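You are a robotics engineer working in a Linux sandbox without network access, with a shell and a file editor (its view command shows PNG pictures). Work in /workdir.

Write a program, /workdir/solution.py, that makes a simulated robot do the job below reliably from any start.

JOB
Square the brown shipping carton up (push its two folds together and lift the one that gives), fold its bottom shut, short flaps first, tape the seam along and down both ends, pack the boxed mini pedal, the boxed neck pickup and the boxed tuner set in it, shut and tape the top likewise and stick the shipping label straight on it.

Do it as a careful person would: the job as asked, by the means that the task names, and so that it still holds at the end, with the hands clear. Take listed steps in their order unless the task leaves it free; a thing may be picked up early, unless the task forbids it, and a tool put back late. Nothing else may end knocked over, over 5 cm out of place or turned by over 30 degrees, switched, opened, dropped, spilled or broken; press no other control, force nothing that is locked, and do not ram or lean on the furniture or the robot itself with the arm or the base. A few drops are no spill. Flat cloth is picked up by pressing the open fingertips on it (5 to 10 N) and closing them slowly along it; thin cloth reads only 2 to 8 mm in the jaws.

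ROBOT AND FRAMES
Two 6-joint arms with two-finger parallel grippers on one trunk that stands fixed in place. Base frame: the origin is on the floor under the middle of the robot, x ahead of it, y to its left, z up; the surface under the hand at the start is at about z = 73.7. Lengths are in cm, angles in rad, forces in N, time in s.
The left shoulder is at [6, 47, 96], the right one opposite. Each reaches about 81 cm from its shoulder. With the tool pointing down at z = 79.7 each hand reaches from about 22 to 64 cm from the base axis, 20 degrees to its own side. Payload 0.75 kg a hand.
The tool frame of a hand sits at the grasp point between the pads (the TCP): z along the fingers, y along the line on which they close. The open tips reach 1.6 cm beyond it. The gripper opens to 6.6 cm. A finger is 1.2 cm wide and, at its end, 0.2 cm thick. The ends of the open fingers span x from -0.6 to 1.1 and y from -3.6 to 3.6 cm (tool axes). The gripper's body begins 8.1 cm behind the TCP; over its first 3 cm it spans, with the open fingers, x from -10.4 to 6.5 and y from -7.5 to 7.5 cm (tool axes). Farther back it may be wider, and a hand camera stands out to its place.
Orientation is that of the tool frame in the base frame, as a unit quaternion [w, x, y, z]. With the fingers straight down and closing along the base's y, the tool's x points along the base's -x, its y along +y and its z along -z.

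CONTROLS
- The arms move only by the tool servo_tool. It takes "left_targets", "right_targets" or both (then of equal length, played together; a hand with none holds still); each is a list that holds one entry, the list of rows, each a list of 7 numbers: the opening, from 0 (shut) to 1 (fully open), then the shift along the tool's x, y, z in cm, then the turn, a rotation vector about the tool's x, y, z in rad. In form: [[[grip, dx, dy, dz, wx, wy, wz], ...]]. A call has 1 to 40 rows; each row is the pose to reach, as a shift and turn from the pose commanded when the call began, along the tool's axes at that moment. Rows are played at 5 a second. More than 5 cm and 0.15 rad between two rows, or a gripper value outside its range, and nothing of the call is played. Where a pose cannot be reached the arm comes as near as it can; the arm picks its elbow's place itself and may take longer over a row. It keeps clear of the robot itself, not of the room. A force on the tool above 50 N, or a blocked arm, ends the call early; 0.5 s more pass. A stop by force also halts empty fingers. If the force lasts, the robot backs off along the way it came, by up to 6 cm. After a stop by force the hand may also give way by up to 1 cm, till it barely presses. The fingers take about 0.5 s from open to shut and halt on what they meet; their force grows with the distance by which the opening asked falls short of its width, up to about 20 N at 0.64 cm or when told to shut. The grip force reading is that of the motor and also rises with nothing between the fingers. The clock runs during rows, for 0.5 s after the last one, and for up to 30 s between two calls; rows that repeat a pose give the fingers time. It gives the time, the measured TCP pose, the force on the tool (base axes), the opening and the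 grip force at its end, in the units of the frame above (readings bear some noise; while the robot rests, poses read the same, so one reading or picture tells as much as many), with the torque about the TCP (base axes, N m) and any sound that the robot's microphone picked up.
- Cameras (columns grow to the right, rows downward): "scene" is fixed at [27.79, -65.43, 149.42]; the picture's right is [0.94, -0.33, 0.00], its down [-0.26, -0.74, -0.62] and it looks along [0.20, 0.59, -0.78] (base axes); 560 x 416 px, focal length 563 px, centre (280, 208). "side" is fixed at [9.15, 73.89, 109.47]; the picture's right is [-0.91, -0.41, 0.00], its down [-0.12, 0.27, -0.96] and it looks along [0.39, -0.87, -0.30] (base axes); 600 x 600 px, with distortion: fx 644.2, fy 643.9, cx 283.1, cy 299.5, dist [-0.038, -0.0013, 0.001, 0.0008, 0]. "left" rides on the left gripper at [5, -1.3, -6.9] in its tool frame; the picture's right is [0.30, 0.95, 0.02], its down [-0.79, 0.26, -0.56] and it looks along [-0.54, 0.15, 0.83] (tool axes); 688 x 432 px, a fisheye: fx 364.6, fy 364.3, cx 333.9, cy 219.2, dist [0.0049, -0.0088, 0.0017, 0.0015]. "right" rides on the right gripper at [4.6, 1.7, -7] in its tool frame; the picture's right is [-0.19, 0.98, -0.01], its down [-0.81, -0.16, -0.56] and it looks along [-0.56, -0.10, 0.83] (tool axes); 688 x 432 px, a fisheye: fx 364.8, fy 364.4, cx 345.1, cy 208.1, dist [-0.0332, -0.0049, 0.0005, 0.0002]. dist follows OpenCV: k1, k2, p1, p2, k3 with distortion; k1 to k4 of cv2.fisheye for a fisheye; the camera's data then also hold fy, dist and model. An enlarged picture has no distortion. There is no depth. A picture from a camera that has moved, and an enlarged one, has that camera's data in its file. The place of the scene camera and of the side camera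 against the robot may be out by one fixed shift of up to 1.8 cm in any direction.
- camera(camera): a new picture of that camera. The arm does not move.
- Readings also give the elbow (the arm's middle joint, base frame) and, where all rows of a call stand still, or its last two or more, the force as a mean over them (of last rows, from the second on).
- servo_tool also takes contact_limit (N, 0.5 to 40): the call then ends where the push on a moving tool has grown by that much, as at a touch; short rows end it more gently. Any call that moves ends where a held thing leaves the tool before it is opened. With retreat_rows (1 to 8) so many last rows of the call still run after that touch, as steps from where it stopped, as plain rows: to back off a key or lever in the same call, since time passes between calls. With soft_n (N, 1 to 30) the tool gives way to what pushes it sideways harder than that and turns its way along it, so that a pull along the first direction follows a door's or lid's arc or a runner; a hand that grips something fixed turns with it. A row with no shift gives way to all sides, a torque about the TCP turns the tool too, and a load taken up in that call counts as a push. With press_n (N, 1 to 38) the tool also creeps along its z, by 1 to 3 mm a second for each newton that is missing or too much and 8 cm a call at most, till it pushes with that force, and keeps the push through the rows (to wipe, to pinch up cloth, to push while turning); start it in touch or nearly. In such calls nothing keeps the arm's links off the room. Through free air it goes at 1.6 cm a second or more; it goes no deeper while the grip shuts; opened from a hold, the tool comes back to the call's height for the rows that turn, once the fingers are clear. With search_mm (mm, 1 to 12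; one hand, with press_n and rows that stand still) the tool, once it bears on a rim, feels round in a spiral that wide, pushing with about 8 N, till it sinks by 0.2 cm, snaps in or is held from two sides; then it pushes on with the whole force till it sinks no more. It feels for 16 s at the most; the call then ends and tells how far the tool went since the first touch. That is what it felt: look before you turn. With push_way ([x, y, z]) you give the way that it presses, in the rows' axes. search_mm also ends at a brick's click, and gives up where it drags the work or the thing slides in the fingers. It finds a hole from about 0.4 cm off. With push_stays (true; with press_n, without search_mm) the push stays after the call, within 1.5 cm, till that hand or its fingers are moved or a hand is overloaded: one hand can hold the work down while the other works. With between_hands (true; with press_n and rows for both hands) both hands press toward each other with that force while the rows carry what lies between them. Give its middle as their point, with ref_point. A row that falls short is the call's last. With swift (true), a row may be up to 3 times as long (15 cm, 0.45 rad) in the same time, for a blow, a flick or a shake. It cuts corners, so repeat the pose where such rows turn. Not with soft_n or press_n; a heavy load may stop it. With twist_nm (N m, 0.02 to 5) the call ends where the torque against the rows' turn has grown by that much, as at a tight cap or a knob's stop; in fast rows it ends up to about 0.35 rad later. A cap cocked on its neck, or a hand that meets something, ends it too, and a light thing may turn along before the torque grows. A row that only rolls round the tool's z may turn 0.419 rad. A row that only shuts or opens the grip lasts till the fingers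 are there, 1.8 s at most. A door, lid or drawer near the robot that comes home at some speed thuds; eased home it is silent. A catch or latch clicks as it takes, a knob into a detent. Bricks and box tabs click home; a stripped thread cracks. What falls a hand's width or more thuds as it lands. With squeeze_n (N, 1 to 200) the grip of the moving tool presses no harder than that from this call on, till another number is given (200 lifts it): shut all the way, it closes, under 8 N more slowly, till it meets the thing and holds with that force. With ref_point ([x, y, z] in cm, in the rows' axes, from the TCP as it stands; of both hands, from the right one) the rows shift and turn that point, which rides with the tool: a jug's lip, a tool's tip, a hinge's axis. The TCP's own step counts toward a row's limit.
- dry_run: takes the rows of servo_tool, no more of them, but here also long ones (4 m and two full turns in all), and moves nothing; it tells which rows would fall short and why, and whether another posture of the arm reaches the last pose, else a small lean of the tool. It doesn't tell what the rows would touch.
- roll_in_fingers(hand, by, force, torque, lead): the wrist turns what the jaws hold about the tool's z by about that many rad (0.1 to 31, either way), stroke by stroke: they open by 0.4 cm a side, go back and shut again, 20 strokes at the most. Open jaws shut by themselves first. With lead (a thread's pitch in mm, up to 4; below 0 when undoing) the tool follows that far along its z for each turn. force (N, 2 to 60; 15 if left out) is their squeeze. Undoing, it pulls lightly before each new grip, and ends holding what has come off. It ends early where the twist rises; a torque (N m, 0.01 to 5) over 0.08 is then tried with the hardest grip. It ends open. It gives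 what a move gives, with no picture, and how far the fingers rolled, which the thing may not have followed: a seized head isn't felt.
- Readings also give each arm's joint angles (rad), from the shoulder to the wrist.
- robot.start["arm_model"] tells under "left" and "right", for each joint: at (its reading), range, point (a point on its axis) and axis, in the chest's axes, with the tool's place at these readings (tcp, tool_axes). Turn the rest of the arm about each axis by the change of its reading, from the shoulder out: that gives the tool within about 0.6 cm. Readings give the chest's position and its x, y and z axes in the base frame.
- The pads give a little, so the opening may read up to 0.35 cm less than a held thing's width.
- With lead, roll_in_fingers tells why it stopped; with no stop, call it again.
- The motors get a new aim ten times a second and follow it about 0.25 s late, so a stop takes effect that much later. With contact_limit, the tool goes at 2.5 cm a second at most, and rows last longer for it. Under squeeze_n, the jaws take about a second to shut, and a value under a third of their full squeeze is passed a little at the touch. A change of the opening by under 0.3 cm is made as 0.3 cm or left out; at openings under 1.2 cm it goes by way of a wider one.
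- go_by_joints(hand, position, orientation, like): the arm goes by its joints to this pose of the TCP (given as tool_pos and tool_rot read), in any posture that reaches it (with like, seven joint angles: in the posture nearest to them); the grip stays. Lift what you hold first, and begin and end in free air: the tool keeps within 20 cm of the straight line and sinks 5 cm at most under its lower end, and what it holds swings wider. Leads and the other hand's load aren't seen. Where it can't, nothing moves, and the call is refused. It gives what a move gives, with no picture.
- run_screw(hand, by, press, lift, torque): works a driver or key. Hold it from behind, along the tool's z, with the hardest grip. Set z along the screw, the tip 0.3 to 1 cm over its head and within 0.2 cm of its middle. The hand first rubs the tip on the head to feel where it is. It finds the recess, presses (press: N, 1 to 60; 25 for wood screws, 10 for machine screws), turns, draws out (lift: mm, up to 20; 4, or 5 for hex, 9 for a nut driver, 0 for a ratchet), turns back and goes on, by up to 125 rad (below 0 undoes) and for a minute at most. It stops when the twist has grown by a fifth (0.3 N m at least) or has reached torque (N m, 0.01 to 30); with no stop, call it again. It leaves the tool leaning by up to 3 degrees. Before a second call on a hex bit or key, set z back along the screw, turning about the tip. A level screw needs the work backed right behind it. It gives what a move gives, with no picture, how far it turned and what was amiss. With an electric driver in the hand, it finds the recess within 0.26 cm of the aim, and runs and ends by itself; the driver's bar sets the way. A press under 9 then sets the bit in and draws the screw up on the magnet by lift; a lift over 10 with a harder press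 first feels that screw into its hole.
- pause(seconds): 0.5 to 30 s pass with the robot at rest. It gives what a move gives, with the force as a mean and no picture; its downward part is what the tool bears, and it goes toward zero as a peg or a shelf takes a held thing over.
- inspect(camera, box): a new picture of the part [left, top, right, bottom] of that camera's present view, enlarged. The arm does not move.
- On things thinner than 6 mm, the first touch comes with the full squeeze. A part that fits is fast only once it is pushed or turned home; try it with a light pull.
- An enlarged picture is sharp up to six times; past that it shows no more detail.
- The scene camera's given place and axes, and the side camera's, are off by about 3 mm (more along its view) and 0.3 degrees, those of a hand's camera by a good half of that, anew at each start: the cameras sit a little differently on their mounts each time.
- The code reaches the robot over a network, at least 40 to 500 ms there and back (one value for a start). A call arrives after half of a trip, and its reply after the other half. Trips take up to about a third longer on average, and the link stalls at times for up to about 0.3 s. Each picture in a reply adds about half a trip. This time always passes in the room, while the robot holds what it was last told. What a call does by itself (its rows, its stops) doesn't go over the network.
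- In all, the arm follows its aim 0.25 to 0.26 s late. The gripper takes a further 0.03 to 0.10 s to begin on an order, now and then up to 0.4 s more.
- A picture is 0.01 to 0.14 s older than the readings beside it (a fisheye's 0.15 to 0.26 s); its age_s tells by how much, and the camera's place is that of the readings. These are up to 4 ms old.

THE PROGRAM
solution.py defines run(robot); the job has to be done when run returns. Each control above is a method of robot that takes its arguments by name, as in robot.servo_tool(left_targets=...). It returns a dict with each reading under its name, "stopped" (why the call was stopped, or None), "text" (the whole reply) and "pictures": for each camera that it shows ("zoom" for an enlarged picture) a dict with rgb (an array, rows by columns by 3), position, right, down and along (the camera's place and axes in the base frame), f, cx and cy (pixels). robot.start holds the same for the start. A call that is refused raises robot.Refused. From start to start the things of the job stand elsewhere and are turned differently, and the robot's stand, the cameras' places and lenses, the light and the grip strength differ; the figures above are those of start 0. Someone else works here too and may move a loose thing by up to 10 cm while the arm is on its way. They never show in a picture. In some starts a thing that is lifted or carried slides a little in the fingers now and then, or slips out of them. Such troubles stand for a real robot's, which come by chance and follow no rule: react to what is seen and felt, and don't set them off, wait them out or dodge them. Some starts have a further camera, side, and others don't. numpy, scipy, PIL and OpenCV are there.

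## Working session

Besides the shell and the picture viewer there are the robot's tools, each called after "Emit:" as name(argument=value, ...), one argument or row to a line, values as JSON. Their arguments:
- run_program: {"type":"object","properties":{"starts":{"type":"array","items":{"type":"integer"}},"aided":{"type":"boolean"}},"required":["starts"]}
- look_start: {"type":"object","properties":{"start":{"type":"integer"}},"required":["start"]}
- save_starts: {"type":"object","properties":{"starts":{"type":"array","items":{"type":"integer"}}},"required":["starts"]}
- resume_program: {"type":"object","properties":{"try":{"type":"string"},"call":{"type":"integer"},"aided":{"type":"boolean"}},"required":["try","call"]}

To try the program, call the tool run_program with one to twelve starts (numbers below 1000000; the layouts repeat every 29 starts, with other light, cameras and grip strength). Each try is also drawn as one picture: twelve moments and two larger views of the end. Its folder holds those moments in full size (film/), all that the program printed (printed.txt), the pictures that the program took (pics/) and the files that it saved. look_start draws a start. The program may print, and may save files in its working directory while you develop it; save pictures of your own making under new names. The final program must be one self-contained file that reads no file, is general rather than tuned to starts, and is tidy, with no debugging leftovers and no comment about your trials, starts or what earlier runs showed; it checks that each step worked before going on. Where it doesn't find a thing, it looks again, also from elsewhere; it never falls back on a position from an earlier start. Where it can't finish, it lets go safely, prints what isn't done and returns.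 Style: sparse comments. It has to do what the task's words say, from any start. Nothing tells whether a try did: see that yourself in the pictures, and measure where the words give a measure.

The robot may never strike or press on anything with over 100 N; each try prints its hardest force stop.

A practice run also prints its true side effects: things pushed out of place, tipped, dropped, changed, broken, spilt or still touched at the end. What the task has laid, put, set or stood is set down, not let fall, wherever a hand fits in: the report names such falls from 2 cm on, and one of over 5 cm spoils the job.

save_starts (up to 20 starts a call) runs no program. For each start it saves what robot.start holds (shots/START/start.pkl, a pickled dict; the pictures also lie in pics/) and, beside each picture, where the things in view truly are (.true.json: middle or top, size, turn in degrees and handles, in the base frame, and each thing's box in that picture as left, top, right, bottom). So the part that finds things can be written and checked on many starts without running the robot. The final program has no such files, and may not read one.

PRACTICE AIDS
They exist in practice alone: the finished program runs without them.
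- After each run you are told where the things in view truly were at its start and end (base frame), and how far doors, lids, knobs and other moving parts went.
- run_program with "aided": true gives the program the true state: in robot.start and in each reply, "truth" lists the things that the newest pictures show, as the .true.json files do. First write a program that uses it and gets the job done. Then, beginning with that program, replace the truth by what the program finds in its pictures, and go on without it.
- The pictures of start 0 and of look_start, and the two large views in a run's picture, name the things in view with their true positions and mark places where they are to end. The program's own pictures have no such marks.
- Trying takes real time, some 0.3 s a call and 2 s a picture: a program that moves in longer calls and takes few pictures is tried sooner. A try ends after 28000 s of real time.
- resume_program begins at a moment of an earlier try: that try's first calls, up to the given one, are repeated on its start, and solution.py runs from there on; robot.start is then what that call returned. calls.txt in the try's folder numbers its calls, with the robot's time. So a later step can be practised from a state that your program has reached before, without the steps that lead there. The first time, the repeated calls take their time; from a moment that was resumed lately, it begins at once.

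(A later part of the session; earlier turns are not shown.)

```bash
cd /workdir && sed -n 1,560p src/f_job.py
```

```text
# ---------------------------------------------------------------- the job

HANGING = Rz(-PI / 2) @ Ry(PI / 2 + 0.17)  # canted, so that a push on the roller keeps the handle against the hand
CARRIED = vec(50, -34, 31, -1.9, PI / 2)
JAWS = 6.6
PACKING_GRASP = (0.43, 0, -0.5)
ANY_GRASP = sorted(product(np.arange(0, 0.71, 0.1), (0, -0.2, 0.2), (-0.5, -2, 1.5, -3.3, 3)),
                   key=lambda grasp: np.abs(grasp) @ (1, 4, 0.25))


def hinged(hinge, degrees, radius, lift):
    """A point over a flap that is folded inward from upright: its distance from the middle, and its height."""
    a = rad(degrees)
    return vec(hinge - radius * np.sin(a) + lift * np.cos(a), radius * np.cos(a) + lift * np.sin(a))


class Job(Bench):
    HOME, PACKING, SHELF, TAPING_YAW = vec(41, -6), vec(38, -3), vec(42, 24), -0.42

    def __init__(self, robot):
        super().__init__(robot)
        self.floor, self.held_gun, self.trim, self.nip_angle = {}, None, np.zeros(3), 0.0

    def steps(self):
        return [("finding the things", self.survey), ("making room", self.clear_bench),
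                ("squaring the carton up", self.square_up), ("folding the bottom shut", self.fold_shut),
                ("taping the bottom", self.seal), ("turning the carton over", self.turn_over),
                ("packing the three boxes", self.pack), ("folding the top shut", self.fold_shut),
                ("taping the top", self.seal), ("sticking the label on", self.stick_label)]

    def achieve(self, action, check=None, tries=3):
        """Repeats an action till it runs through, or, given a check, till that shows it has worked."""
        reason = "it did not come out right"
        for _ in range(tries):
            try:
                action()
                if not check:
                    return
            except Failed as trouble:
                reason = str(trouble)
                print("Setback:", reason)
                self.withdraw()
            if check and check():
                return
        raise Failed(reason)

    def withdraw(self):
        """Backs both hands off the work and puts back what they still hold."""
        for arm in self.arms:
            if arm.gap < 1:
                arm.unload()
        self.move({arm: Goal(arm.aim.p - 3 * arm.aim.R[:, 2] + UP, push=NO_PUSH) for arm in self.arms}, 6.0)
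        if self.left.origin:
            self.set_down(self.left.origin)
        if self.right.origin:
            self.put_gun_back()

    def let_go(self, arm, rise, grip=1.0):
        arm.unload()
        self.move({arm: Goal(grip=grip, push=NO_PUSH)}, hold=2)
        self.move({arm: Goal(arm.aim.p + rise * UP)}, 10.0)

    def rest(self):
        self.travel(self.both(self.aside))

    def feel(self, goals, depth=2.0):
        """Lowers the fingertips from their goals till they touch; gives the height that each arm reads there."""
        heights, lags = {}, {arm: [] for arm in goals}
        for step in np.arange(0, depth, 0.2):
            moving = [arm for arm in goals if arm not in heights]
            self.move({arm: goals[arm]._replace(p=goals[arm].p - step * UP) for arm in moving}, 3.0)
            for arm in moving:
                lags[arm].append(arm.lag[2])
                if arm.lag[2] < min(max(lags[arm][-4:]) - 0.3, -0.25):
                    heights[arm] = arm.tip[2]
            if len(heights) == len(goals):
                return {arm: heights[arm] for arm in goals}
        raise Failed("the fingers felt nothing")

    # ------------------------------------------------------------ the three boxes

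    def box_grasp(self, name, packing, frame=None):
        """The first grasp across a box, by tilt, sideways lean and place along it, that the left hand has room for."""
        frame, size = frame or self.boxes[name], self.sizes[name]
        blocks = [(self.spot(self.label.at(3.2, 0, 0), self.label.yaw), FEEDER),
                  (self.spot(self.label.p, self.label.yaw), LABEL + FEEDER * UP)]
        blocks += [(self.spot(box.p, box.yaw), self.sizes[other] - 1.3) for other, box in self.boxes.items() if other != name]
        if self.posture:
            blocks.append((self.carton, vec(2 * END, 2 * SIDE, WALL + FLAP)))
        elif packing:
            blocks.append((self.spot(self.PACKING), vec(2 * SIDE, 2 * END, WALL + FLAP) + 2))

        def ease(goal):
            return min(self.left.ease(goal, 9), 0.1 * hand_room(goal, blocks) - 0.03)

        for tilt, sideways, along in [PACKING_GRASP] if packing else ANY_GRASP:
            goal = max((tip_at(frame.p + R @ vec(along, 0, size[2] / 2 - 2.4), R @ Rx(sideways) @ pointing(0, tilt), 1.0)
                        for R in (frame.R, frame.R @ Rz(PI))), key=ease)
            if ease(goal) > (0.06 if packing and not self.posture else 0.02):
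                return goal

    def take_box(self, name, packing):
        """Lifts a box; gives its frame in the tool's axes."""
        arm, size = self.left, self.sizes[name]
        shape, goal = box_shape(size), self.box_grasp(name, packing)
        if not goal:
            raise Failed(f"the {name} is out of reach")
        frame = self.confirm(name, arm, goal.shifted(5 * UP), shape, self.boxes[name])
        frame, trim = self.spot(frame.p, frame.yaw, size[2] / 2), arm.lag
        goal = Goal(*frame.then(self.boxes[name].relative(goal.frame))).shifted(trim)
        self.move({arm: goal.shifted(1.4 * UP)}, 6.0)
        if arm.lag[2] < trim[2] - 0.5 or not self.move({arm: goal}, 6.0):
            raise Failed(f"a finger landed on the {name}")
        self.move({arm: Goal(grip=0.0)}, hold=4, squeeze_n=14)
        if abs(arm.gap - size[1]) > 0.7:
            self.let_go(arm, 5)
            raise Failed(f"the fingers missed the {name}")
        up = unit(UP @ arm.now.R * (1, 0, 1))
        held = Frame(arm.now.frame.local(frame.p) * (1, 0, 1), np.c_[np.cross(Y, up), Y, up])
        arm.weight, arm.load, arm.origin = 1.5, held.world(shape.lines[:, 0]), goal
        self.move({arm: goal.shifted(7 * UP)}, 8.0, hold=2)
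        return self.see_held(name, arm, [self.look(arm)], shape, held, 0.02)

    @staticmethod
    def holding(frame, held, push=NO_PUSH):
        """The goal that brings a held thing to a frame."""
        R = frame.R @ held.R.T
        return Goal(frame.p - R @ held.p, R, None, push)

    def set_down(self, goal):
        self.travel({self.left: goal.shifted(2.5 * UP)})
        self.move({self.left: goal}, 4.0)
        self.let_go(self.left, 6)

    def needed_room(self):
        """Points of the bench that the carton and the hands are going to pass over."""
        turning = [self.spot(self.HOME, a).at(r, 0, 0) for a in np.arange(0, 2 * PI, 0.1) for r in (5, 10, 14, 17.5)]
        room = [turning, self.spot(self.PACKING).world(outline(-SIDE - 1, SIDE + 1, -END, END + 1))]
        if not self.posture:
            board = level_grid(np.linspace(-14, 14, 15), np.linspace(-29, 12, 15), 0.0).reshape(-1, 3)
            room += [self.between(self.carton, self.opening_place(), u).world(np.r_[board, outline(-2.5, 2.5, 12, 16.5)])
                     for u in (0.5, 0.75, 1)]
        return np.concatenate(room)

    def in_the_way(self, name):
        room = gaps_to(self.boxes[name], self.sizes[name], self.needed_room()).min()
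        return room < 0.7 or (not self.box_grasp(name, True) and self.box_grasp(name, False))

    def clear_bench(self):
        for name in sorted(BOXES, key=lambda name: -self.boxes[name].p[0]):
            if self.in_the_way(name):
                self.achieve(lambda: self.park(name), tries=4)

    def neighbours(self, name):
        """Points of the things that a box must not be set on or pushed against."""
        points = [box_shape(self.sizes[other]).placed(box).points() for other, box in self.boxes.items() if other != name]
        carton = outline(-END, END, -SIDE, SIDE) if self.posture else outline(-12, 12, -28, 11)
        return np.concatenate([self.label.world(FEEDER_OUTLINE), self.carton.world(carton), *points])

    def rake(self, name):
        """Presses the fingertips on a box that cannot be grasped, and slides it to where it can."""
        def press(frame, z, force):
            return tip_at(self.spot(frame.p, 0, size[2] + z).p, arm.upright(start.p), 0.0, -force * UP)

        def cost(path):
            pushed = sum((gaps_to(frame, size, others) < 0.3).sum() for frame in path)
            return len(path) + pushed + 0.1 * norm(path[-1].p[:2] - self.SHELF)

        arm, start, size = self.left, self.boxes[name], self.sizes[name]
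        others = np.concatenate([self.neighbours(name)] + 20 * [self.label.world(FEEDER_OUTLINE)])
        paths = [[Frame(start.p + d * Rz(heading) @ X, start.R) for d in range(2, reach, 2)]
                 for reach, heading in product((7, 11, 15, 19), np.arange(0, 2 * PI, 0.3))]
        for *_, before, end in sorted(paths, key=cost):
            if self.edge.local(end.p)[0] > 3 and self.box_grasp(name, False, before) and self.box_grasp(name, False, end):
                self.travel({arm: press(start, 2, 0)})
                self.move({arm: [press(start, 0.4, 0), press(start, 0.1, 5), press(end, 0.1, 5), press(end, 4, 0)]}, 4.0)
                self.boxes[name] = end
                return

    def park(self, name):
        """Moves a box to a bare part of the bench from where it is easy to pack."""
        self.see_box(name)
        if not self.box_grasp(name, False):
            self.rake(name)
            self.see_box(name)
        size, taken = self.sizes[name], np.r_[self.needed_room(), self.neighbours(name)]

        def cost(place):
            overhang = 1 - self.edge.local(place.world(rectangle(-0.5, 0.5, -0.5, 0.5) * size))[:, 0].min()
            crowding = 2.5 - gaps_to(place, size, taken).min(), 0.8 - gaps_to(place, size, self.clutter).min(), overhang
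            return np.clip(crowding, 0, 9) @ (10, 40, 10) + 0.05 * norm(place.p[:2] - self.SHELF)

        places = sorted((self.spot((x, y), yaw, size[2] / 2) for x in range(24, 64) for y in range(16, 50, 2)
                         for yaw in np.arange(-2.0, 1.2, 0.22)), key=cost)
        held = self.take_box(name, False)
        for place in places[:600]:
            goal = self.holding(place, held)
            if self.left.ease(goal, 6) > 0.03 and self.box_grasp(name, True, place):
                self.set_down(goal)
                self.boxes[name] = place
                return
        raise Failed(f"there is no room for the {name}")

    def stow(self, name, turn, route):
        """Takes a box into the carton; the route gives its middle's distance across the carton, and its height."""
        def at(y, z):
            return self.holding(Frame(self.carton.at(0, y, z), self.carton.R @ turn), held)

        arm = self.left
        if name == "mini pedal":
            self.shove()
        if not self.box_grasp(name, True):
            self.park(name)
            self.see_box(name)
        held, shape = self.take_box(name, True), box_shape(self.sizes[name])
        if not self.carton_unmoved(self.right):
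            raise Failed("the carton has moved")
        held = self.see_held(name, arm, self.glance({arm: at(*route[0])}), shape, held, 0.02)
        self.move({arm: [at(*step) for step in route[:3]]}, 8.0)
        self.move({arm: [at(*step).shifted(arm.lag) for step in route[3:]]}, 4.0)
        seated = arm.now.frame.then(self.see_held(name, arm, [self.look(arm)], shape, held, 0.02))
        if self.carton.local(seated.p)[2] > route[-1][1] + 1:
            self.move({arm: [at(*step) for step in route[2::-1]]}, 8.0)
            raise Failed(f"the {name} did not go all the way in")
        arm.unload()
        room_to_settle = 1.3 * turn[2, 1] * self.carton.R @ turn @ Y
        self.move({arm: [Goal(grip=min(1.0, (self.sizes[name][1] + 1.4) / JAWS)), Goal(arm.aim.p + room_to_settle)]}, 3.0, hold=3)
        self.move({arm: [Goal(arm.aim.p + 3 * self.carton.R @ turn @ UP), at(route[2][0], 23)]}, 8.0)

    def see_packed(self, name, place):
        near, shape = self.carton.then(place), box_shape(self.sizes[name])
        for turn, tilt in ((0, 0.45), (0.5, 0.4), (-0.3, 0.5)):
            views = self.glance({self.left: gaze(near.p, self.carton.yaw + turn, tilt, 34)})
            sighting = best(track(views, shape, Frame(near.p + x * self.carton.R[:, 0], near.R)) for x in range(-4, 5))
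            if sighting.support > 0.2:
                self.boxes[name] = sighting.frame
                return

    def ready_to_pack(self):
        self.see_carton((UPRIGHT, OPEN, self.carton.yaw))
        self.position(self.PACKING, -PI / 2, 2)

    def shove(self):
        """Pushes the first box up against the near wall, which the right hand backs from outside."""
        def inside(y, z, force=0.0):
            R = self.carton.R @ Rx(0.08 * y) @ pointing(0, 0.3)
            return tip_at(self.carton.at(0, y, z), R, 0.0, -force * self.carton.R[:, 1], PAD)

        def outside(x, gap, force=0.0):
            R = self.carton.R @ pointing(PI / 2, 0.72)
            return tip_at(self.carton.at(x, -SIDE - gap, 9.3), R, 1.0, force * self.carton.R[:, 1])

        left, right = self.arms
        pushing = ((-0.2, 2.8), (-1.0, 2.8), (-1.2, 2.8), (-3.7, 2.8, 2.5), (-2.4, 3.5))
        backing = ((16, 2), (2, 2), (2, 0.5), (2, 0.3, 2.5), (2, 2), (16, 2))
        self.travel({left: inside(-0.2, 8), right: outside(16, 2)})
        self.move({left: [inside(*step) for step in pushing], right: [outside(*step) for step in backing]}, 6.0)
        self.move({left: inside(-2.4, 22)}, 10.0)
        self.ready_to_pack()

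    def put_in(self, name, turn, *route):
        def packed():
            return gaps_to(self.carton, vec(LONG, SHORT), self.boxes[name].p) == 0

        def put():
            self.ready_to_pack()
            self.see_box(name)
            if not packed():
                self.stow(name, turn, route)
            self.see_packed(name, Frame(vec(0, *route[-1]), turn))

        self.achieve(put, packed, tries=5)

    def pack(self):
        """The boxes go in the middle, where they leave room to bend the short flaps down."""
        self.put_in("neck pickup", Rx(-0.4), (-4, 24), (-4, 15), (-4, 9), (-4.2, 6), (-4.2, 3.4))
        self.put_in("mini pedal", Rz(PI / 2), (1.5, 23), (1.5, 19), (2.7, 15), (2.7, 8), (3.7, 7.5), (3.2, 7.5), (3.2, 2.4))
        self.put_in("tuner set", Rz(PI / 2), (1.5, 23), (1.5, 19), (2.3, 15), (2.3, 6.4))
        self.see_carton((UPRIGHT, OPEN, -PI / 2))

    # ------------------------------------------------------------ squaring up

    def opening_place(self):
        """A place for the flat carton that is near the robot, where the arms push hardest."""
        others = np.concatenate([self.gun.world(GUN_OUTLINE), self.label.world(FEEDER_OUTLINE)])

        def cost(place):
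            x, y = np.concatenate([self.between(self.carton, place, u).local(others) for u in (0.33, 0.66, 1)]).T[:2]
            fingers = np.minimum(4 - np.abs(x), 27 - np.abs(y + 8.5))
            board = np.minimum(15 - np.abs(x), 22 - np.abs(y + 8.5))
< truncated lines 291-297 >
...on the flat carton and slides it."""
        def press(u, z, force):
            places = self.both(lambda s: self.between(flat, target, u).at(0, 9 * s, z - 0.2 * s))
            return {arm: tip_at(p, arm.upright(p), 0.0, -force * UP) for arm, p in places.items()}

        self.travel(press(0, 3, 0))
        self.follow([press(0, 1.2, 0)] + [press(u, 1.1, 3) for u in np.linspace(0, 1, 5)] + [press(1, 4, 0)], 6.0)
        self.carton = target

    def poke(self, arm, frame, y, z, force=(0, 0), tilt=0.3):
        """The goal for the edge of the shut fingertips, used like a chisel on a fold."""
        p, R = frame.at(0, y, z + self.floor[arm]), frame.R @ Rx(-arm.side * tilt)
        forward = np.clip((norm(p + 21.6 * R[:, 2] - arm.shoulder) - 56.5) / 13, 0, 0.4)
        return tip_at(p, R @ pointing(0, forward), 0.0, frame.R @ vec(0, *force), vec(0, -0.2 * arm.side, 1.6))

    def folds(self, frame, angle, force=0.0, slack=0.0):
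        """Goals for both hands on the two folds of the carton when it has opened by an angle."""
        lean = np.interp(angle, [55, 93], [0.3, 0.76])
        y, z = -LONG / 2 - SHORT * np.cos(rad(angle)), BOARD + SHORT * np.sin(rad(angle))
        push = force * unit(vec(LONG / 2 - y, -z))
        return {self.left: self.poke(self.left, frame, LONG / 2 + slack, 0.3, (-push[0], 0), lean),
                self.right: self.poke(self.right, frame, y - slack, z, push, min(lean, 0.55))}

    def seat_on_folds(self, flat, nudge):
        """Sets the fingertips level with the two creases; a little higher or lower, the carton stays flat."""
        def beside(z):
            return {self.left: self.poke(self.left, flat, 13.3, z), self.right: self.poke(self.right, flat, -30.3, z)}

        self.floor = dict.fromkeys(self.arms, 0.0)
        self.travel(beside(2))
        felt = self.feel(beside(0.7))
        if max(abs(z - self.table) for z in felt.values()) > 0.65:
            return False
        for (arm, z), extra in zip(felt.items(), nudge):
            self.floor[arm] = z - self.table - 0.06 - 0.6 * abs(arm.aim.R[2, 0]) + extra
        wanted = self.folds(flat, 2)
        for _ in range(4):
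            self.follow([self.folds(flat, 2, slack=1.2), self.folds(flat, 2, slack=0.3), self.folds(flat, 2, 3)], 2.5)
            errors = {arm: wanted[arm].p[2] - arm.now.p[2] for arm in self.arms}
            if max(map(abs, errors.values())) < 0.08:
                break
            self.move(self.folds(flat, 2, slack=1.0), 2.5)
            self.floor = {arm: self.floor[arm] + np.clip(errors[arm], -0.3, 0.3) for arm in self.arms}
        return abs(self.span() - 41.35) < 0.7

    def span(self):
        return norm(self.left.tip - self.right.tip)

    def open_tube(self):
        """Pushes the two folds together and lifts the right one; gives the carton's frame."""
        for nudge in ((0, 0), (-0.08, 0.08), (0.06, 0.1), (0, -0.1), (-0.1, 0), (0.1, 0), (0, 0.18), (0, 0)):
            flat, place = self.see_flat(), self.opening_place()
            if norm(flat.p - place.p) + 15 * abs(flat.yaw - place.yaw) > 3:
                self.drag(flat, place)
                flat = self.see_flat()
            if self.seat_on_folds(flat, nudge):
                self.follow([self.folds(self.between(flat, place, u), 2, 5) for u in np.linspace(0, 1, 4)], 6.0)
                self.carton, flat, most = place, place, 640 / (place.p[0] - 6 + 29 * abs(place.yaw))
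                steps = ((9, 7), (9, 13), (11, most), (20, 9), (35, 6))
                if (all(self.move(self.folds(flat, *step), 3.5) and self.span() > 38.6 for step in steps)
                        and self.span() < 40.2):
                    return flat
                self.follow([self.folds(flat, 6, 4), self.folds(flat, 2, 3)], 5.0)
            self.move(self.folds(flat, 2, slack=1.5), 4.0)
        raise Failed("the carton would not open")

    def erect(self):
        """Opens the carton and bends the tube past square, so that it stays when it springs back."""
        flat = self.open_tube()
        home = self.spot((36, max(self.gun.world(GUN_OUTLINE)[:, 1].max() + 17, -17)))
        self.follow([self.folds(flat, angle, 6) for angle in (45, 55)]
                    + [self.folds(home, angle, 6) for angle in (55, 68, 80, 93)], 6.0)

        def corner(angle, force):
            return self.poke(self.right, home, -LONG / 2 - SHORT * np.cos(rad(angle)),
                             BOARD + SHORT * np.sin(rad(angle)), (0, -force), 0.45)

        self.move({self.right: corner(96, 15)}, 4.0)
        self.move({self.left: [self.poke(self.left, home, y, z, tilt=0.76)
                               for y, z in ((12.7, 0.6), (15, 8), (28, 16))]}, 10.0)
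        self.move({self.right: [corner(*step) for step in ((103, 14), (111, 12), (120, 10), (128, 9), (135, 9))]},
                  6.0, hold=25)
        self.move({self.right: [corner(angle, 5) for angle in (130, 118, 106, 95, 87)]}, 6.0)
        self.move({self.right: [self.poke(self.right, home, y, z, tilt=0.55) for y, z in ((-13.5, 19.5), (-20, 24))]}, 8.0)
        self.carton, self.posture = home, LYING

    def square_up(self):
        def stands():
            self.see_carton((LYING, OPEN, 0), (INVERTED, OPEN, -PI / 2))
            return self.posture == INVERTED

        self.achieve(self.erect)
        self.see_carton((LYING, OPEN, 0))
        self.achieve(self.stand_up, stands)

    # ------------------------------------------------------------ turning the carton

    def clasp(self, frame, roll, half, force=0.0):
        """Goals for two open hands that hold the carton between their fingertips, which grip only if set square."""
        tilt = PI / 2 - 0.12 * np.cos(roll)
        return self.both(lambda s: tip_at(frame.at(0, s * half, 0), frame.R @ Ry(roll) @ pointing(-s * PI / 2, tilt),
                                          0.7, -s * force * frame.R[:, 1]))

    def carry_carton(self, route, half):
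        """Clasps the carton and takes it along a route of frames, midway between the hands, and rolls."""
        self.travel(self.clasp(*route[0], half + 3))
        self.follow([self.clasp(*route[0], half + gap, force) for gap, force in ((0.3, 0), (0, 7))], 6.0)
        for part, speed in ((route[1:-1], 8.0), (route[-1:], 4.0)):
            if abs(self.span() - 2 * half) > 1.2 or not self.follow([self.clasp(*step, half, 7) for step in part], speed):
                raise Failed("the hands did not hold the carton")
        self.move({arm: [Goal(push=NO_PUSH), Goal(arm.aim.p - 3 * arm.aim.R[:, 2])] for arm in self.arms}, 6.0)

    def tumble(self, start, end, half, rolls):
        """Gives the carton a quarter turn just above the bench."""
        route = []
        for u in np.linspace(0, 1, 7):
            height = (vec(start.p[2], end.p[2]) - self.table) @ vec(np.cos(u * PI / 2), np.sin(u * PI / 2))
            frame = self.between(start, end, u)
            route.append((self.spot(frame.p, frame.yaw, height + 1.8), np.interp(u, [0, 1], rolls)))
        self.carry_carton([(start, rolls[0]), *route, (end, rolls[1])], half)

    def stand_up(self):
        """Stands the lying tube on its top flaps."""
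        self.tumble(self.spot(self.carton.p, self.carton.yaw, SIDE + 2),
                    self.spot(self.HOME + (2, 0), 0, FLAP + WALL / 2), END, (0, PI / 2))
        self.carton, self.posture, self.flaps = self.spot(self.HOME, -PI / 2), INVERTED, OPEN

    def quarter_turn(self):
        """Turns the carton from its top flaps onto an end, or from there onto its taped bottom."""
        if self.posture == INVERTED:
            self.tumble(self.spot(self.carton.p, self.carton.yaw, 14.5), self.spot(self.HOME - (3, 0), 0, END),
                        SIDE, (PI / 2, 0))
            self.carton, self.posture, self.flaps = self.spot(self.HOME - (7.5, 0)), ON_END, OPEN
        else:
            self.tumble(self.spot(self.carton.at(9.45, 0, 0), self.carton.yaw, 14), self.spot(self.HOME - (3, 0), 0, 9.45),
                        SIDE, (PI / 2, 0))
            self.carton, self.posture = self.spot(self.HOME), UPRIGHT

    def turn_over(self):
        def upright():
            self.see_carton((INVERTED, SHUT, 0), (ON_END, OPEN, 0), (UPRIGHT, OPEN, 0))
            return self.posture == UPRIGHT

        self.achieve(self.quarter_turn, upright, tries=5)

    def swivel(self, target):
        """Pinches the upright long flap on the right and slides the carton to the target."""
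        def pinch(u, rise, grip):
            frame = self.between(start, target, u)
            return Goal(frame.at(0, y, self.rim + rise), frame.R @ DOWN, grip, NO_PUSH)

        start, y = self.carton, -hinged(SIDE - BOARD / 2, np.clip(self.flaps[3], -20, 20), 6, 0)[0]
        self.travel({self.right: pinch(0, 12.5, 0.8)})
        self.move({self.right: pinch(0, 5.5, 0.8)}, 8.0)
        self.move({self.right: Goal(grip=0.0)}, hold=3, squeeze_n=200)
        self.move({self.right: [pinch(u, 5.7, 0.0) for u in np.linspace(0, 1, 13)]}, 8.0)
        self.let_go(self.right, 7.5, 0.6)
        self.carton = target

    def slide(self, target):
        """Sets the open hands round two opposite corners of the carton and slides it to the target."""
        def fork(u, gap):
            frame = self.between(start, target, u)
            return self.both(lambda s: tip_at(frame.world(s * corner * vec(END + gap, SIDE + gap, 0) + height * UP),
                                              frame.R @ pointing(np.arctan2(*-s * corner[1::-1]), 0.5), 0.7))

        start, height = self.carton, min(self.rim - 1.7, FLAP + 1.7)
        corner = max((vec(x, y, 0) for x, y in product((-1, 1), repeat=2)),
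                     key=lambda corner: self.between(start, target, 0.5).R @ corner @ (-1, 2, 0))
        self.travel(fork(0, 1.5))
        self.follow([fork(0, -1), *(fork(u, -1.9) for u in np.linspace(0, 1, 6)), fork(1, 1.5)], 6.0)
        self.carton = target

    def position(self, xy, yaw, tolerance=1.5):
        """Brings the standing carton near a place; it trails the hands, so they aim a little beyond."""
        def miss():
            return max(norm(self.carton.p - target.p), 14 * abs(wrap(self.carton.yaw - yaw)))

        def shift():
            corners_in_reach = self.posture == UPRIGHT and max(abs(wrap(vec(yaw, self.carton.yaw) - self.TAPING_YAW))) < 0.6
            aim = self.between(self.carton, target, 1 + 0.5 / miss())
            (self.slide if corners_in_reach or self.flaps[3] > 20 else self.swivel)(aim)

        def near():
            self.see_carton((self.posture, self.flaps, yaw))
            return miss() < tolerance + leeway.pop()

        target, leeway = self.spot(xy, yaw), [1.2, 0.6, 0.3, 0]
        if miss() > tolerance:
            self.achieve(shift, near, len(leeway))

    # ------------------------------------------------------------ flaps

    def crease(self, bend, angles, last):
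        """Leads the hands through the angles, each pushing as hard as its flap needs; gives those that got through."""
        forces = dict.fromkeys(bend(0), 3.5)
        self.travel(bend(0, off=4))
        self.follow([bend(0), bend(2, 2)], 6.0)
        for goals in (bend(angle, 1.0) for angle in angles):
            for _ in range(4):
                self.move({arm: goals[arm]._replace(push=force * goals[arm].push) for arm, force in forces.items()}, 6.0)
                behind = {arm: arm.lag @ goals[arm].push for arm in forces}
                forces = {arm: np.clip(force + 1.3 * behind[arm], 1.5, 9) for arm, force in forces.items()}
                if max(behind.values()) < 0.6:
                    break
            forces = {arm: force for arm, force in forces.items() if behind[arm] < 0.6}
            if not forces:
                return []
        self.move({arm: bend(*last)[arm] for arm in forces}, 6.0, hold=25)
        return list(forces)

    def fold_short_flaps(self):
        """Bends the short flaps far past level, since they spring back; square fingertips keep the carton square."""
        top = self.spot(self.carton.p, self.carton.yaw + PI / 2, self.rim - BOARD)

        def bend(angle, force=0.0, off=0.0):
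            y, z = hinged(END - BOARD / 2 + off, angle, 6.3, np.interp(angle, [60, 90], [0.2, 0.5]))
            tilt = np.interp(angle, [0, 60, 125, 160], [PI / 2, 0.52, 0.5, 0.25])
            return self.both(lambda s: tip_at(top.at(0, s * y, z), top.R @ pointing(-s * PI / 2, tilt), 0.9,
                                              -force * top.R @ vec(0, s * np.cos(rad(angle)), np.sin(rad(angle)))))

        through = self.crease(bend, (15, 30, 45, 60, 78, 95, 110, 125, 140), (155, 4))
        if through:
            self.move({arm: [bend(angle)[arm] for angle in (140, 125, 105, 85)] for arm in through}, 10.0)
        self.follow([bend(60), bend(30, off=2)], 10.0)

    def bend_long_flaps(self, folding, backing=()):
        """Some hands fold the long flaps on their sides, while others back the wall, so that the carton does not slide."""
        def touch(side, angle, radius, force, off):
            y, z = hinged(SIDE - BOARD / 2 + off, angle, radius, np.interp(angle, [0, 90], [0.5, 0.9]))
            return tip_at(self.top.at(0, side * y, z - BOARD), self.top.R @ pointing(-side * PI / 2, 1.1), 0.5,
                          -force * self.top.R @ vec(0, side * np.cos(rad(angle)), np.sin(rad(angle))))

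        def bend(angle, force=0.0, off=0.0):
            return {**{arm: touch(arm.side, angle, 6, force, off) for arm in folding},
                    **{arm: touch(arm.side, 0, -1.5, force, off) for arm in backing}}

        self.crease(bend, (15, 30, 45, 60, 75), (88, 4.5))
        self.move({arm: arm.now.above(self.top.p[2] + FLAP + 2) for arm in bend(0)}, 10.0)

    def tuck(self):
        """Folds the left flap while the right hand, astride its own, backs the wall and holds a high short flap down."""
        def astride(y, z):
            x = np.copysign(6.5, self.flaps[2] - self.flaps[0])
            return tip_at(self.top.at(x, y - SIDE, z), self.top.R @ DOWN, 0.55)

        self.travel({self.right: astride(0.7, FLAP + 2)})
        self.move({self.right: [astride(0.7, 3), astride(1.3, 2), astride(1.3, -1.1)]}, 6.0)
        self.bend_long_flaps([self.left])
        self.move({self.right: [astride(0.3, 1.5), astride(0.3, FLAP + 2)]}, 8.0)
        self.see_carton((self.posture, FOLDED, self.carton.yaw))

    def fold_long_flaps(self):
        if self.posture == UPRIGHT and min(self.flaps[::2]) < 84.5 and max(self.flaps[1::2]) < 20:
            self.tuck()
        self.bend_long_flaps(self.arms, [arm for arm in self.arms if arm.side * (self.flaps[1] - self.flaps[3]) > 20])

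    def fold_shut(self):
        def short_flaps_down():
            self.see_carton((self.posture, HALF_SHUT, -PI / 2))
            less, more = sorted(self.flaps[::2])
            return less > 80 or (self.posture == UPRIGHT and less > 55 and more > 84)

        def long_flaps_down():
```

```bash
cd /workdir && ls runs | tail -8; cut -c1-170 runs/145_*/out.txt | head -60; echo; cat dev/e_gunlift.py
```

```text
140_start46
140_start48
140_start75
141_start31
142_start31
143_start31
144_start40
145_start34
 see gun 187 [0.33, 0.21] [ 0.1  0.1 -0. ] 0.5
 confirm [0.52] [0.  0.1 0. ] -1.1
 grip 197 rise 0.07 pad [-5.17 -1.71 -2.85] 2.09
 held [0.44] [-0.2  0.2  1.3] [ 0.27  0.06 -0.12]
   roller err [ 0.13  0.2  -0.09] piv 0.63 pad -2.6
== mark gun 204 t 427.1
 track [0.7] [0.4 0. ]
209 14.6 -5.2 -0.10 | 14.7 -0.1 -4.9 | 13.8 -0.4 -5.0 lean -0.09 ax -2 9 piv -3 -1 0 c 0.5 -0.0 
211 13.3 -5.2 -0.10 | 14.1 -0.4 -6.0 | 13.5 -0.2 -6.0 lean -0.09 ax 4 9 piv 2 0 0 c 0.5 -0.0 
213 11.2 -3.7 -0.10 -4 0 | 12.6 -0.4 -4.2 | 13.3 -0.1 -4.4 lean 0.02 ax 1 9 piv 1 0 5 c 0.5 -0.0 r
215 11.2 -2.5 -0.10 -5 1 | 12.0 0.2 -2.5 | 13.3 0.8 -2.7 lean 0.02 ax 5 10 piv 4 1 6 c 0.5 -0.0 r
217 11.2 -0.8 -0.10 -5 1 | 11.9 0.2 -0.7 | 13.3 0.5 -1.0 lean 0.03 ax 1 10 piv 1 1 6 c 0.5 -0.0 r
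219 13.1 -0.8 -0.10 | 13.2 0.4 0.2 | 13.9 -0.2 -0.0 lean -0.06 ax 14 6 piv 13 -3 4 c 0.5 -0.0 
221 9.6 2.5 -0.10 | 9.5 0.2 2.1 | 10.2 -0.9 1.8 lean -0.05 ax 11 5 piv 9 -4 5 c 0.5 -0.0 
223 9.6 1.2 -0.10 0 -8 | 9.5 0.4 1.7 | 10.1 -0.7 1.3 lean -0.06 ax 11 6 piv 9 -4 5 c 0.5 -0.0 r
225 7.1 1.2 0.00 -1 -8 | 7.2 -0.2 1.5 | 7.6 -1.1 1.3 lean 0.05 ax 9 7 piv 9 -3 4 c 0.5 -0.0 r
227 3.2 1.2 0.00 -1 -8 | 3.4 -0.0 1.5 | 3.9 -0.8 1.3 lean 0.05 ax 12 7 piv 11 -4 4 c 0.5 -0.0 r
232 -1.0 1.2 0.00 -1 -8 | -1.0 0.0 1.6 | -0.5 -1.0 1.4 lean 0.05 ax 9 7 piv 9 -4 4 c 0.4 0.2 r
  ! 233 ['right hand out of reach, approached as far as the arm can: row 30 (row 30: joint 6 at its end (1 is at the shoulder); short by 0.2 cm and 0.105 rad)']
lution.py", line 1721, in roll
    raise Failed("the tape gun was held up")
<run_path>.Failed: the tape gun was held up


def state(j,tag=''):
    a=j.right; j.look(a); g=t_gun(a.now.R@j.held_gun.R); r=a.now.frame.relative(g)
    print(tag,'piv %.2f'%np.arctan2(r.R[2,0],-r.R[2,2]),'pad',r.local(PAD).round(1),'twist',rotvec(r.R@j.held_gun.R.T).round(2),'dip %.2f'%np.arcsin(-g.R[2,0]),'nose z %.1f'%(g.world(ROLLER)[2]-j.table),'tool',a.now.p.round(),a.now.R[:,2].round(2),a.gap,a.q.round(1))
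_r=Job.gun_route; FIRST=[1]
def gun_route(j):
    R=_r(j)
    if not FIRST: return R
    FIRST.pop(); print(j.gun.p,j.gun.yaw); mark(j,'gripped'); state(j,'grip')
    for g in R: j.move({j.right:g},10.0); state(j)
    return R[-1:]
Job.gun_route=gun_route
def run(robot):
    j=begin(robot)
    try: j.take_gun(); state(j,'end')
    except Exception: print(traceback.format_exc()[-120:])
```

```bash
cd /workdir && grep -n "held\|roller\|Setback\| tape \|taped\|CLIP\|mark" runs/140_start34/out.txt | cut -c1-220 | head -70; for s in 30 31 33 35 38 40 46 48 75; do echo s$s $(grep -A1 -E "^ confirm" runs/140_start$s/out.txt | grep -E "^ held" | grep -v "\[0.[5-7]" | cut -c1-70 | head -3 | tr '\n' '|'); done
```

```text
4:== mark finding the things 27 t 32.6
7: held [0.57] [0.  0.1 0.3] [ 0.   -0.01  0.  ]
10: held [0.62] [0.  0.1 0. ] [-0. -0.  0.]
11:== mark making room 56 t 124.1
18:== mark squaring the carton up 134 t 277.6
24:== mark folding the bottom shut 185 t 386.4
27: held [0.44] [-0.3  0.1  1.2] [ 0.27  0.06 -0.13]
28:   roller err [ 0.1   0.44 -0.31] piv 0.63 pad -2.6
32:Setback: the tape gun was held up
34:  CLIP 221 right 0.7 [ 0.85 -0.17  1.81  0.09  0.37  3.08]
35:  CLIP 222 right 0.6 [ 0.85 -0.17  1.64  0.06  0.54  3.07]
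37: taped False [0.46] ['-0.1', '-0.3', '-0.4r', '0.2r', '0.2r', '0.4', '0.2', '0.5r', '-0.2r', '-0.2r', '-0.0r', (5.9), (1.0), (5.9), (1.0), (5.8), (1.0)]
40: held [0.42] [-0.1  0.1 -0.7] [-0.05 -0.05  0.  ]
41:   roller err [ 0.11  0.45 -0.3 ] piv 0.50 pad -3.0
44: held [0.42] [-0.2  0.2  0.1] [-0.01 -0.01 -0.02]
45:   roller err [0.19 0.28 0.03] piv 0.49 pad -3.0
47: held [0.44] [-0.3 -0.4  0.1] [0.07 0.02 0.08]
48:   roller err [0.2  0.42 0.28] piv 0.51 pad -3.2
50: tape 0.1rS -0.6 -0.2r 0.1r 0.0r 0.5 -0.0 0.5r 0.0r -0.1r 0.0r -0.1r -0.2 -0.1 -0.1 0.2r -0.1r -0.0 0.0r 0.0 -0.1 0.0r 0.1r 0.1r -0.1 -0.1S 0.1
52: taped True [0.6] [(5.8), (6.1)]
53:== mark taping the bottom 328 t 718.5
56:== mark turning the carton over 353 t 786.1
61: held [0.65] [-0.   0.1  0.1] [ 0. -0.  0.]
63: held [0.69] [ 0. -0.  0.] [-0.  0. -0.]
64: held [0.53] [ 0.  0. -0.] [-0.    0.01  0.  ]
70: held [0.66] [ 0.1  0.  -0.1] [ 0.   -0.01  0.  ]
72: held [0.66] [0.  0.1 0.1] [ 0. -0.  0.]
73: held [0.37] [-0.1 -0.   0. ] [-0.   -0.01 -0.  ]
78: held [0.69] [0.  0.1 0. ] [-0.  0.  0.]
80: held [0.67] [-0. -0. -0.] [ 0.   -0.01 -0.  ]
81: held [0.58] [0. 0. 0.] [0.   0.01 0.  ]
85:== mark packing the three boxes 464 t 1030.4
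91:== mark folding the top shut 515 t 1139.9
94: held [0.41] [-0.2 -0.  -1.8] [-0.02 -0.33 -0.01]
95:   roller err [ 0.12  0.32 -0.09] piv 0.23 pad -2.7
98: held [0.41] [0.1 0.6 0.1] [ 0.02  0.02 -0.09]
99:   roller err [0.21 0.29 0.04] piv 0.25 pad -2.8
101: held [0.43] [-0.3 -0.3 -0. ] [ 0.04 -0.    0.11]
102:   roller err [0.09 0.2  0.38] piv 0.25 pad -2.9
104: tape 0.1 -0.4 -0.0rS 0.1r 0.1r 0.0 0.1 0.3r 0.2r -0.0r 0.1r 0.1r -0.3 -0.2 -0.0 0.2 -0.0r -0.0 0.0r -0.1 0.0 0.1r -0.2r 0.2r -0.0 0.0 -0.0S 0.0
106: taped True [0.67] [(7.0), (7.0)]
107:== mark taping the top 599 t 1338.3
111: held [0.49] [-0.3  0.3 -0.2] [-0.04 -0.02  0.02]
113:== mark sticking the label on 630 t 1413.5
s30 held [0.47] [-0. -0. 0.2] [ 0. -0. -0.]| held [0.38] [ 0. 0.1 -0.5] [ 0.01 -0.14 -0. ]| held [0.4] [-0. 0.1 -1.1] [ 0.01 -0.24 -0.01]|
s31 held [0.45] [ 0.5 -0.3 1.6] [-0.01 0.11 -0.01]| held [0.44] [ 0.6 -0.3 1.6] [-0.01 0.11 -0.01]| held [0.46] [ 0.8 -0.3 1.9] [-0. 0.14 0.01]|
s33 held [0.42] [-0.2 -0. 0. ] [ 0. -0.14 0.03]| held [0.49] [ 0. 0. -0.] [-0. -0. 0.]| held [0.31] [ 0.1 -0. -0. ] [ 0.08 0.02 -0.05]|
s35 held [0.33] [-0.3 -0.1 -0.6] [-0.02 -0.08 0. ]| held [0.34] [-0.2 0. -0.4] [ 0.04 -0.06 -0.03]|
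s38 held [0.4] [-0.2 -0.2 -0.3] [ 0.01 0.01 -0.03]| held [0.38] [-0.3 -0.1 -0.5] [ 0.07 -0.03 -0.03]|
s40 held [0.48] [-0. 0. 0.] [-0. -0.01 -0. ]| held [0.4] [ 0.1 -0.2 0.3] [ 0.02 0.06 -0.01]| held [0.4] [-0. -0.1 0. ] [ 0.02 -0.01 -0.01]|
s46 held [0.48] [-0.4 -0.1 0.5] [ 0. -0.15 -0.01]| held [0.36] [-0. 0. -0.3] [ 0.07 -0. -0.05]| held [0.36] [-0.1 0.3 0.2] [ 0.09 0.03 -0.06]|
s48 held [0.39] [-0.6 -0.1 -0.7] [ 0.01 -0.07 -0.02]| held [0.43] [-0.1 0.4 0.6] [0.01 0.01 0. ]| held [0.37] [-0.4 -0.2 -0.2] [ 0.03 0.02 -0.04]|
s75 held [0.39] [ 0.1 0. -0.1] [ 0.07 0.01 -0.03]| held [0.38] [ 0.1 -0.1 0.3] [ 0.04 0.03 -0.03]|
```

```bash
cd /workdir && cat dev/env.py dev/sub.py; cat src/c_view.py | sed -n 1,110p; ls runs/1[2-4]*/d_*shut.pkl | wc -l; grep -H "taped" runs/1[2-4]*/out.txt | grep -v "taped True \[0.[5-7]" | cut -c1-90
```

```text
import glob,sys,os,json
RES=None; ROB=object()
for _n in sorted(glob.glob('src/*.py')): exec(compile(open(_n).read(),_n,'exec'))
exec(open('dev/hook.py').read().replace("_f=open('out.txt','w')\ndef print","def _print").replace('Arm.between=between',''))
def data(pat):
    for f in sorted(f for p in pat.split() for f in glob.glob('runs/'+p+'.pkl')):
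        d=loads(pickle.load(open(f,'rb'))); T.clear(); T.update(d['T'])
        for v in d['views']:
            if not hasattr(v,'gap'): v.gap=6.6
            v.maps={}
        if not hasattr(d['views'][0].arm,'white'):
            k=f.split('/')[1]; k=k if glob.glob('runs/'+k+'/*survey.pkl') else sorted(glob.glob('runs/*_'+k[4:]+'/*survey.pkl'))[-1].split('/')[1]
            if k not in WH: sv=loads(pickle.load(open(glob.glob('runs/'+k+'/*survey.pkl')[0],'rb')))['views']; WH[k]={c:white_point([v for v in sv if v.arm and v.arm.name==c]) for c in('left','right')}
            for v in d['views']:
                if v.arm: v.arm.white=WH[k][v.arm.name]
        yield f[5:-4].replace('_start','s').replace('/d_',' '),d
SURVEYS='040_start0/*survey 056*/*survey 075*/*survey'
WH={}
def draw(v,shape=None,h=300):
    im=cv2.resize(v.rgb,None,fx=2,fy=2)
    if shape is not None:
        P=shape.points(); ok=v.shows(P)&~shape.hides(P,v.p)
        for x,y in v.project(P[ok]): cv2.circle(im,(int(2*x+1),int(2*y+1)),3,(0,255,255),-1)
    return cv2.resize(im[::-1,::-1] if v.arm else im,(int(h*1.6),h),interpolation=cv2.INTER_AREA)
def sheet(ims,c=3):
    ims=ims+[0*ims[0]]*(-len(ims)%c); cv2.imwrite('m.png',np.vstack([np.hstack(ims[i:i+c]) for i in range(0,len(ims),c)])[...,::-1])

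def views_of(run,*ns):
    f=open(glob.glob('runs/'+run.replace('s','_start'))[0]+'/views.pkl','rb'); out=[]
    while True:
        try: n,b=pickle.load(f)
        except EOFError: return out
        if not ns: out.append(n)
        elif ns[0]<=n<=ns[-1]: v,t=loads(b); v.rgb=cv2.imdecode(v.rgb,1); T.clear(); T.update(t); out.append(v)
import re,sys
def replace(path,name,new):
    s=open(path).read()
    m=re.search(r'^( *)(@\w+\n *)?(def|class) '+name+r'\b.*\n',s,re.M); ind=len(m.group(1))
    e=re.compile(r'^ {0,%d}\S'%ind,re.M).search(s,m.end()); end=e.start() if e else len(s)
    s=s[:m.start()]+(new.strip('\n')+('\n\n' if ind else '\n\n\n') if new else '')+s[end:]
    open(path,'w').write(s)
def swap(path,a,b,n=1):
    s=open(path).read(); assert s.count(a)>=1 and (n==0 or s.count(a)==n),(s.count(a),a); open(path,'w').write(s.replace(a,b))
J='src/f_job.py'; B='src/b_robot.py'; C='src/c_view.py'; D='src/d_see.py'; H='dev/hook.py'; A='src/a_math.py'
N='src/e_bench.py'
# ---------------------------------------------------------------- pictures and calibration

class View:
    """One picture with the place and the lens of its camera."""

    TINTS = {"orange": (23, 12, 0.55), "red": (0, 16, 0.5), "blue": (218, 25, 0.2), "green": (120, 34, 0.14)}

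    def __init__(self, picture, arm):
        self.rgb, self.arm, self.maps = picture["rgb"], arm, {}
        u, _, vt = np.linalg.svd(np.array([picture["right"], picture["down"], picture["along"]], float).T)
        self.told = np.array(picture["position"], float), u @ vt
        self.focal = vec(picture["f"], picture.get("fy", picture["f"]))
        self.centre = vec(picture["cx"], picture["cy"]) - 0.5
        self.fisheye = np.array(picture["dist"], float) if picture.get("model") == "fisheye" else None
        if arm:
            self.reading, self.gap = arm.reading.copy(), arm.gap

    def place(self, scene_error):
        p, R = self.told
        error = scene_error
        if self.arm:
            told_p, told_R = self.arm.links(self.reading)[2:]
            true_p, true_R = self.arm.pose(self.reading + self.arm.offset)
            p, R, error = true_p + true_R @ told_R.T @ (p - told_p), true_R @ told_R.T @ R, self.arm.mount
        self.p, self.R = p + R @ error[:3], R @ rot(error[3:])

    def stretch(self, angle):
        k, a2 = self.fisheye, angle * angle
        return 1 + a2 * (k[0] + a2 * (k[1] + a2 * (k[2] + a2 * k[3])))

    def project(self, points):
        d = (points - self.p) @ self.R
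        if self.fisheye is None:
            scale = 1 / np.maximum(d[..., 2], 1e-3)
        else:
            r = np.hypot(d[..., 0], d[..., 1]) + 1e-9
            angle = np.minimum(np.arctan2(r, d[..., 2]), 1.5)
            scale = angle * self.stretch(angle) / r
        return d[..., :2] * scale[..., None] * self.focal + self.centre

    def rays(self, pixels):
        xy = (pixels - self.centre) / self.focal
        r = norm(xy) + 1e-9
        angle = np.arctan(r)
        if self.fisheye is not None:
            for _ in range(10):
                angle = r / self.stretch(angle)
        return np.concatenate([xy * (np.sin(angle) / r)[..., None], np.cos(angle)[..., None]], -1) @ self.R.T

    def shows(self, points):
        """Which points lie in the picture and are not behind the camera's own fingers."""
        pixels, (height, width) = self.project(points), self.rgb.shape[:2]
        inside = (pixels > 3).all(-1) & (pixels < [width - 4, height - 4]).all(-1)
        if not self.arm:
            return inside
        tool = Frame(*self.arm.pose(self.reading + self.arm.offset))
        eye, way, face = tool.local(self.p), (points - self.p) @ tool.R, vec(1, 0, -0.37)
        share = (-1.2 - eye @ face) / np.minimum(way @ face, -1e-6)
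        y, z = eye[1] + share * way[..., 1], eye[2] + share * way[..., 2]
        return inside & (norm(pixels - self.centre) < 340) & ((share > 1) | (z > 1.9) | (abs(y) < self.gap / 2 - 0.7))

    def sample(self, points, image=None):
        """The picture's values at a grid of points in the room, and which of them it shows."""
        pixels = self.project(points).astype(np.float32)
        return cv2.remap(self.rgb if image is None else image, pixels, None, cv2.INTER_LINEAR), self.shows(points)

    def balanced(self):
        return cv2.GaussianBlur(np.float32(self.rgb / self.arm.white), (0, 0), 0.7)

    def only(self, tint):
        """A copy that shows just the filled outlines of what has that colour."""
        hue, saturation, value = cv2.split(cv2.cvtColor(self.balanced(), cv2.COLOR_RGB2HSV))
        middle, spread, least = self.TINTS[tint]
        mask = (abs(wrap(hue - middle, 360)) < spread) & (saturation > least) & (value > 0.09)
        mask = cv2.morphologyEx(np.uint8(mask), cv2.MORPH_OPEN, np.ones((3, 3)))
        view = copy(self)
        view.rgb, view.maps = np.full_like(self.rgb, 100), {}
        for blob in cv2.findContours(cv2.morphologyEx(mask, cv2.MORPH_CLOSE, np.ones((9, 9))),
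                                     cv2.RETR_EXTERNAL, cv2.CHAIN_APPROX_SIMPLE)[0]:
            cv2.fillConvexPoly(view.rgb, cv2.convexHull(blob), (200, 200, 200))
        return view

    def edges(self, octave):
        """For twelve directions, how much more edge there is than round about, in an octave of the pyramid."""
        if not self.maps:
            image = cv2.GaussianBlur(np.log(self.rgb + np.float32(14)), (0, 0), 0.8)
            image = 2.5 * image - 1.5 * image.mean(2, keepdims=True)
            gx, gy = cv2.Sobel(image, -1, 1, 0) / 8, cv2.Sobel(image, -1, 0, 1) / 8
            cos, sin = (gx * gx - gy * gy).mean(2), 2 * (gx * gy).mean(2)
            size, across = np.hypot(cos, sin)**0.5, np.arctan2(sin, cos) / 2
            rows, columns = np.indices(size.shape, np.float32)
            beside = [cv2.remap(size, columns + s * np.cos(across), rows + s * np.sin(across), cv2.INTER_LINEAR)
                      for s in (1, -1)]
            crest = np.nonzero(size >= np.maximum(*beside))
            strength, ridges = 1 / (1 + (0.03 / (size[crest] + 1e-6))**2), []
            for direction in np.linspace(0, PI, 13):
                layer = np.zeros_like(size)
                layer[crest] = strength * np.exp(-(wrap(across[crest] + PI / 2 - direction, PI) / 0.28)**2)
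                for k in range(5):
                    ridge = cv2.GaussianBlur(layer, (0, 0), 1.1) - cv2.blur(layer, (13, 13))
                    ridges.append(np.int8(np.clip(360 * 2**k * ridge, -20, 100)))
                    layer = cv2.pyrDown(layer)
            self.maps = {k: np.dstack(ridges[k::5]) for k in range(5)}
        return self.maps[octave]


def white_point(views):
    pixels = np.concatenate([view.rgb[::3, ::3].reshape(-1, 3) for view in views])
    return pixels[pixels.min(1) >= np.percentile(pixels.min(1), 99.7)].mean(0)

69
runs/122_start3/out.txt: taped True [0.43] [(5.8), (6.0)]
runs/133_start106/out.txt:== mark taped 329 t 565.1
runs/133_start106/out.txt:    self.achieve(run_strip, self.taped)
runs/133_start106/out.txt:    def _(j,r): mark(j,'taped'); raise SystemError
runs/133_start48/out.txt: taped False [0.58] [(6.6), (2.4), (7.0), (2.7), (6.3), (2.3)]
runs/133_start48/out.txt:== mark taped 338 t 561.3
runs/133_start48/out.txt:    self.achieve(run_strip, self.taped)
runs/133_start48/out.txt:    def _(j,r): mark(j,'taped'); raise SystemError
runs/133_start77/out.txt:== mark taped 269 t 595.8
runs/133_start77/out.txt:    self.achieve(run_strip, self.taped)
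runs/133_start77/out.txt:    def _(j,r): mark(j,'taped'); raise SystemError
runs/140_start31/out.txt: taped False [0.3] [(1.0), (6.0), (1.0), (6.2), (1.0), (5.9)]
runs/140_start31/out.txt: taped False [0.28] [(1.0), (6.0), (1.0), (6.2), (1.0), (5.9)]
runs/140_start31/out.txt: taped False [0.3] [(1.0), (6.0), (1.0), (6.3), (1.0), (5.9)]
runs/140_start31/out.txt:    self.achieve(run_strip, self.taped)
runs/140_start34/out.txt: taped False [0.46] ['-0.1', '-0.3', '-0.4r', '0.2r', '0.2r', '0.
runs/140_start40/out.txt: taped False [0.21] ['0.0', '-0.2', '-0.0', '0.0', '0.3r', '0.3',
```

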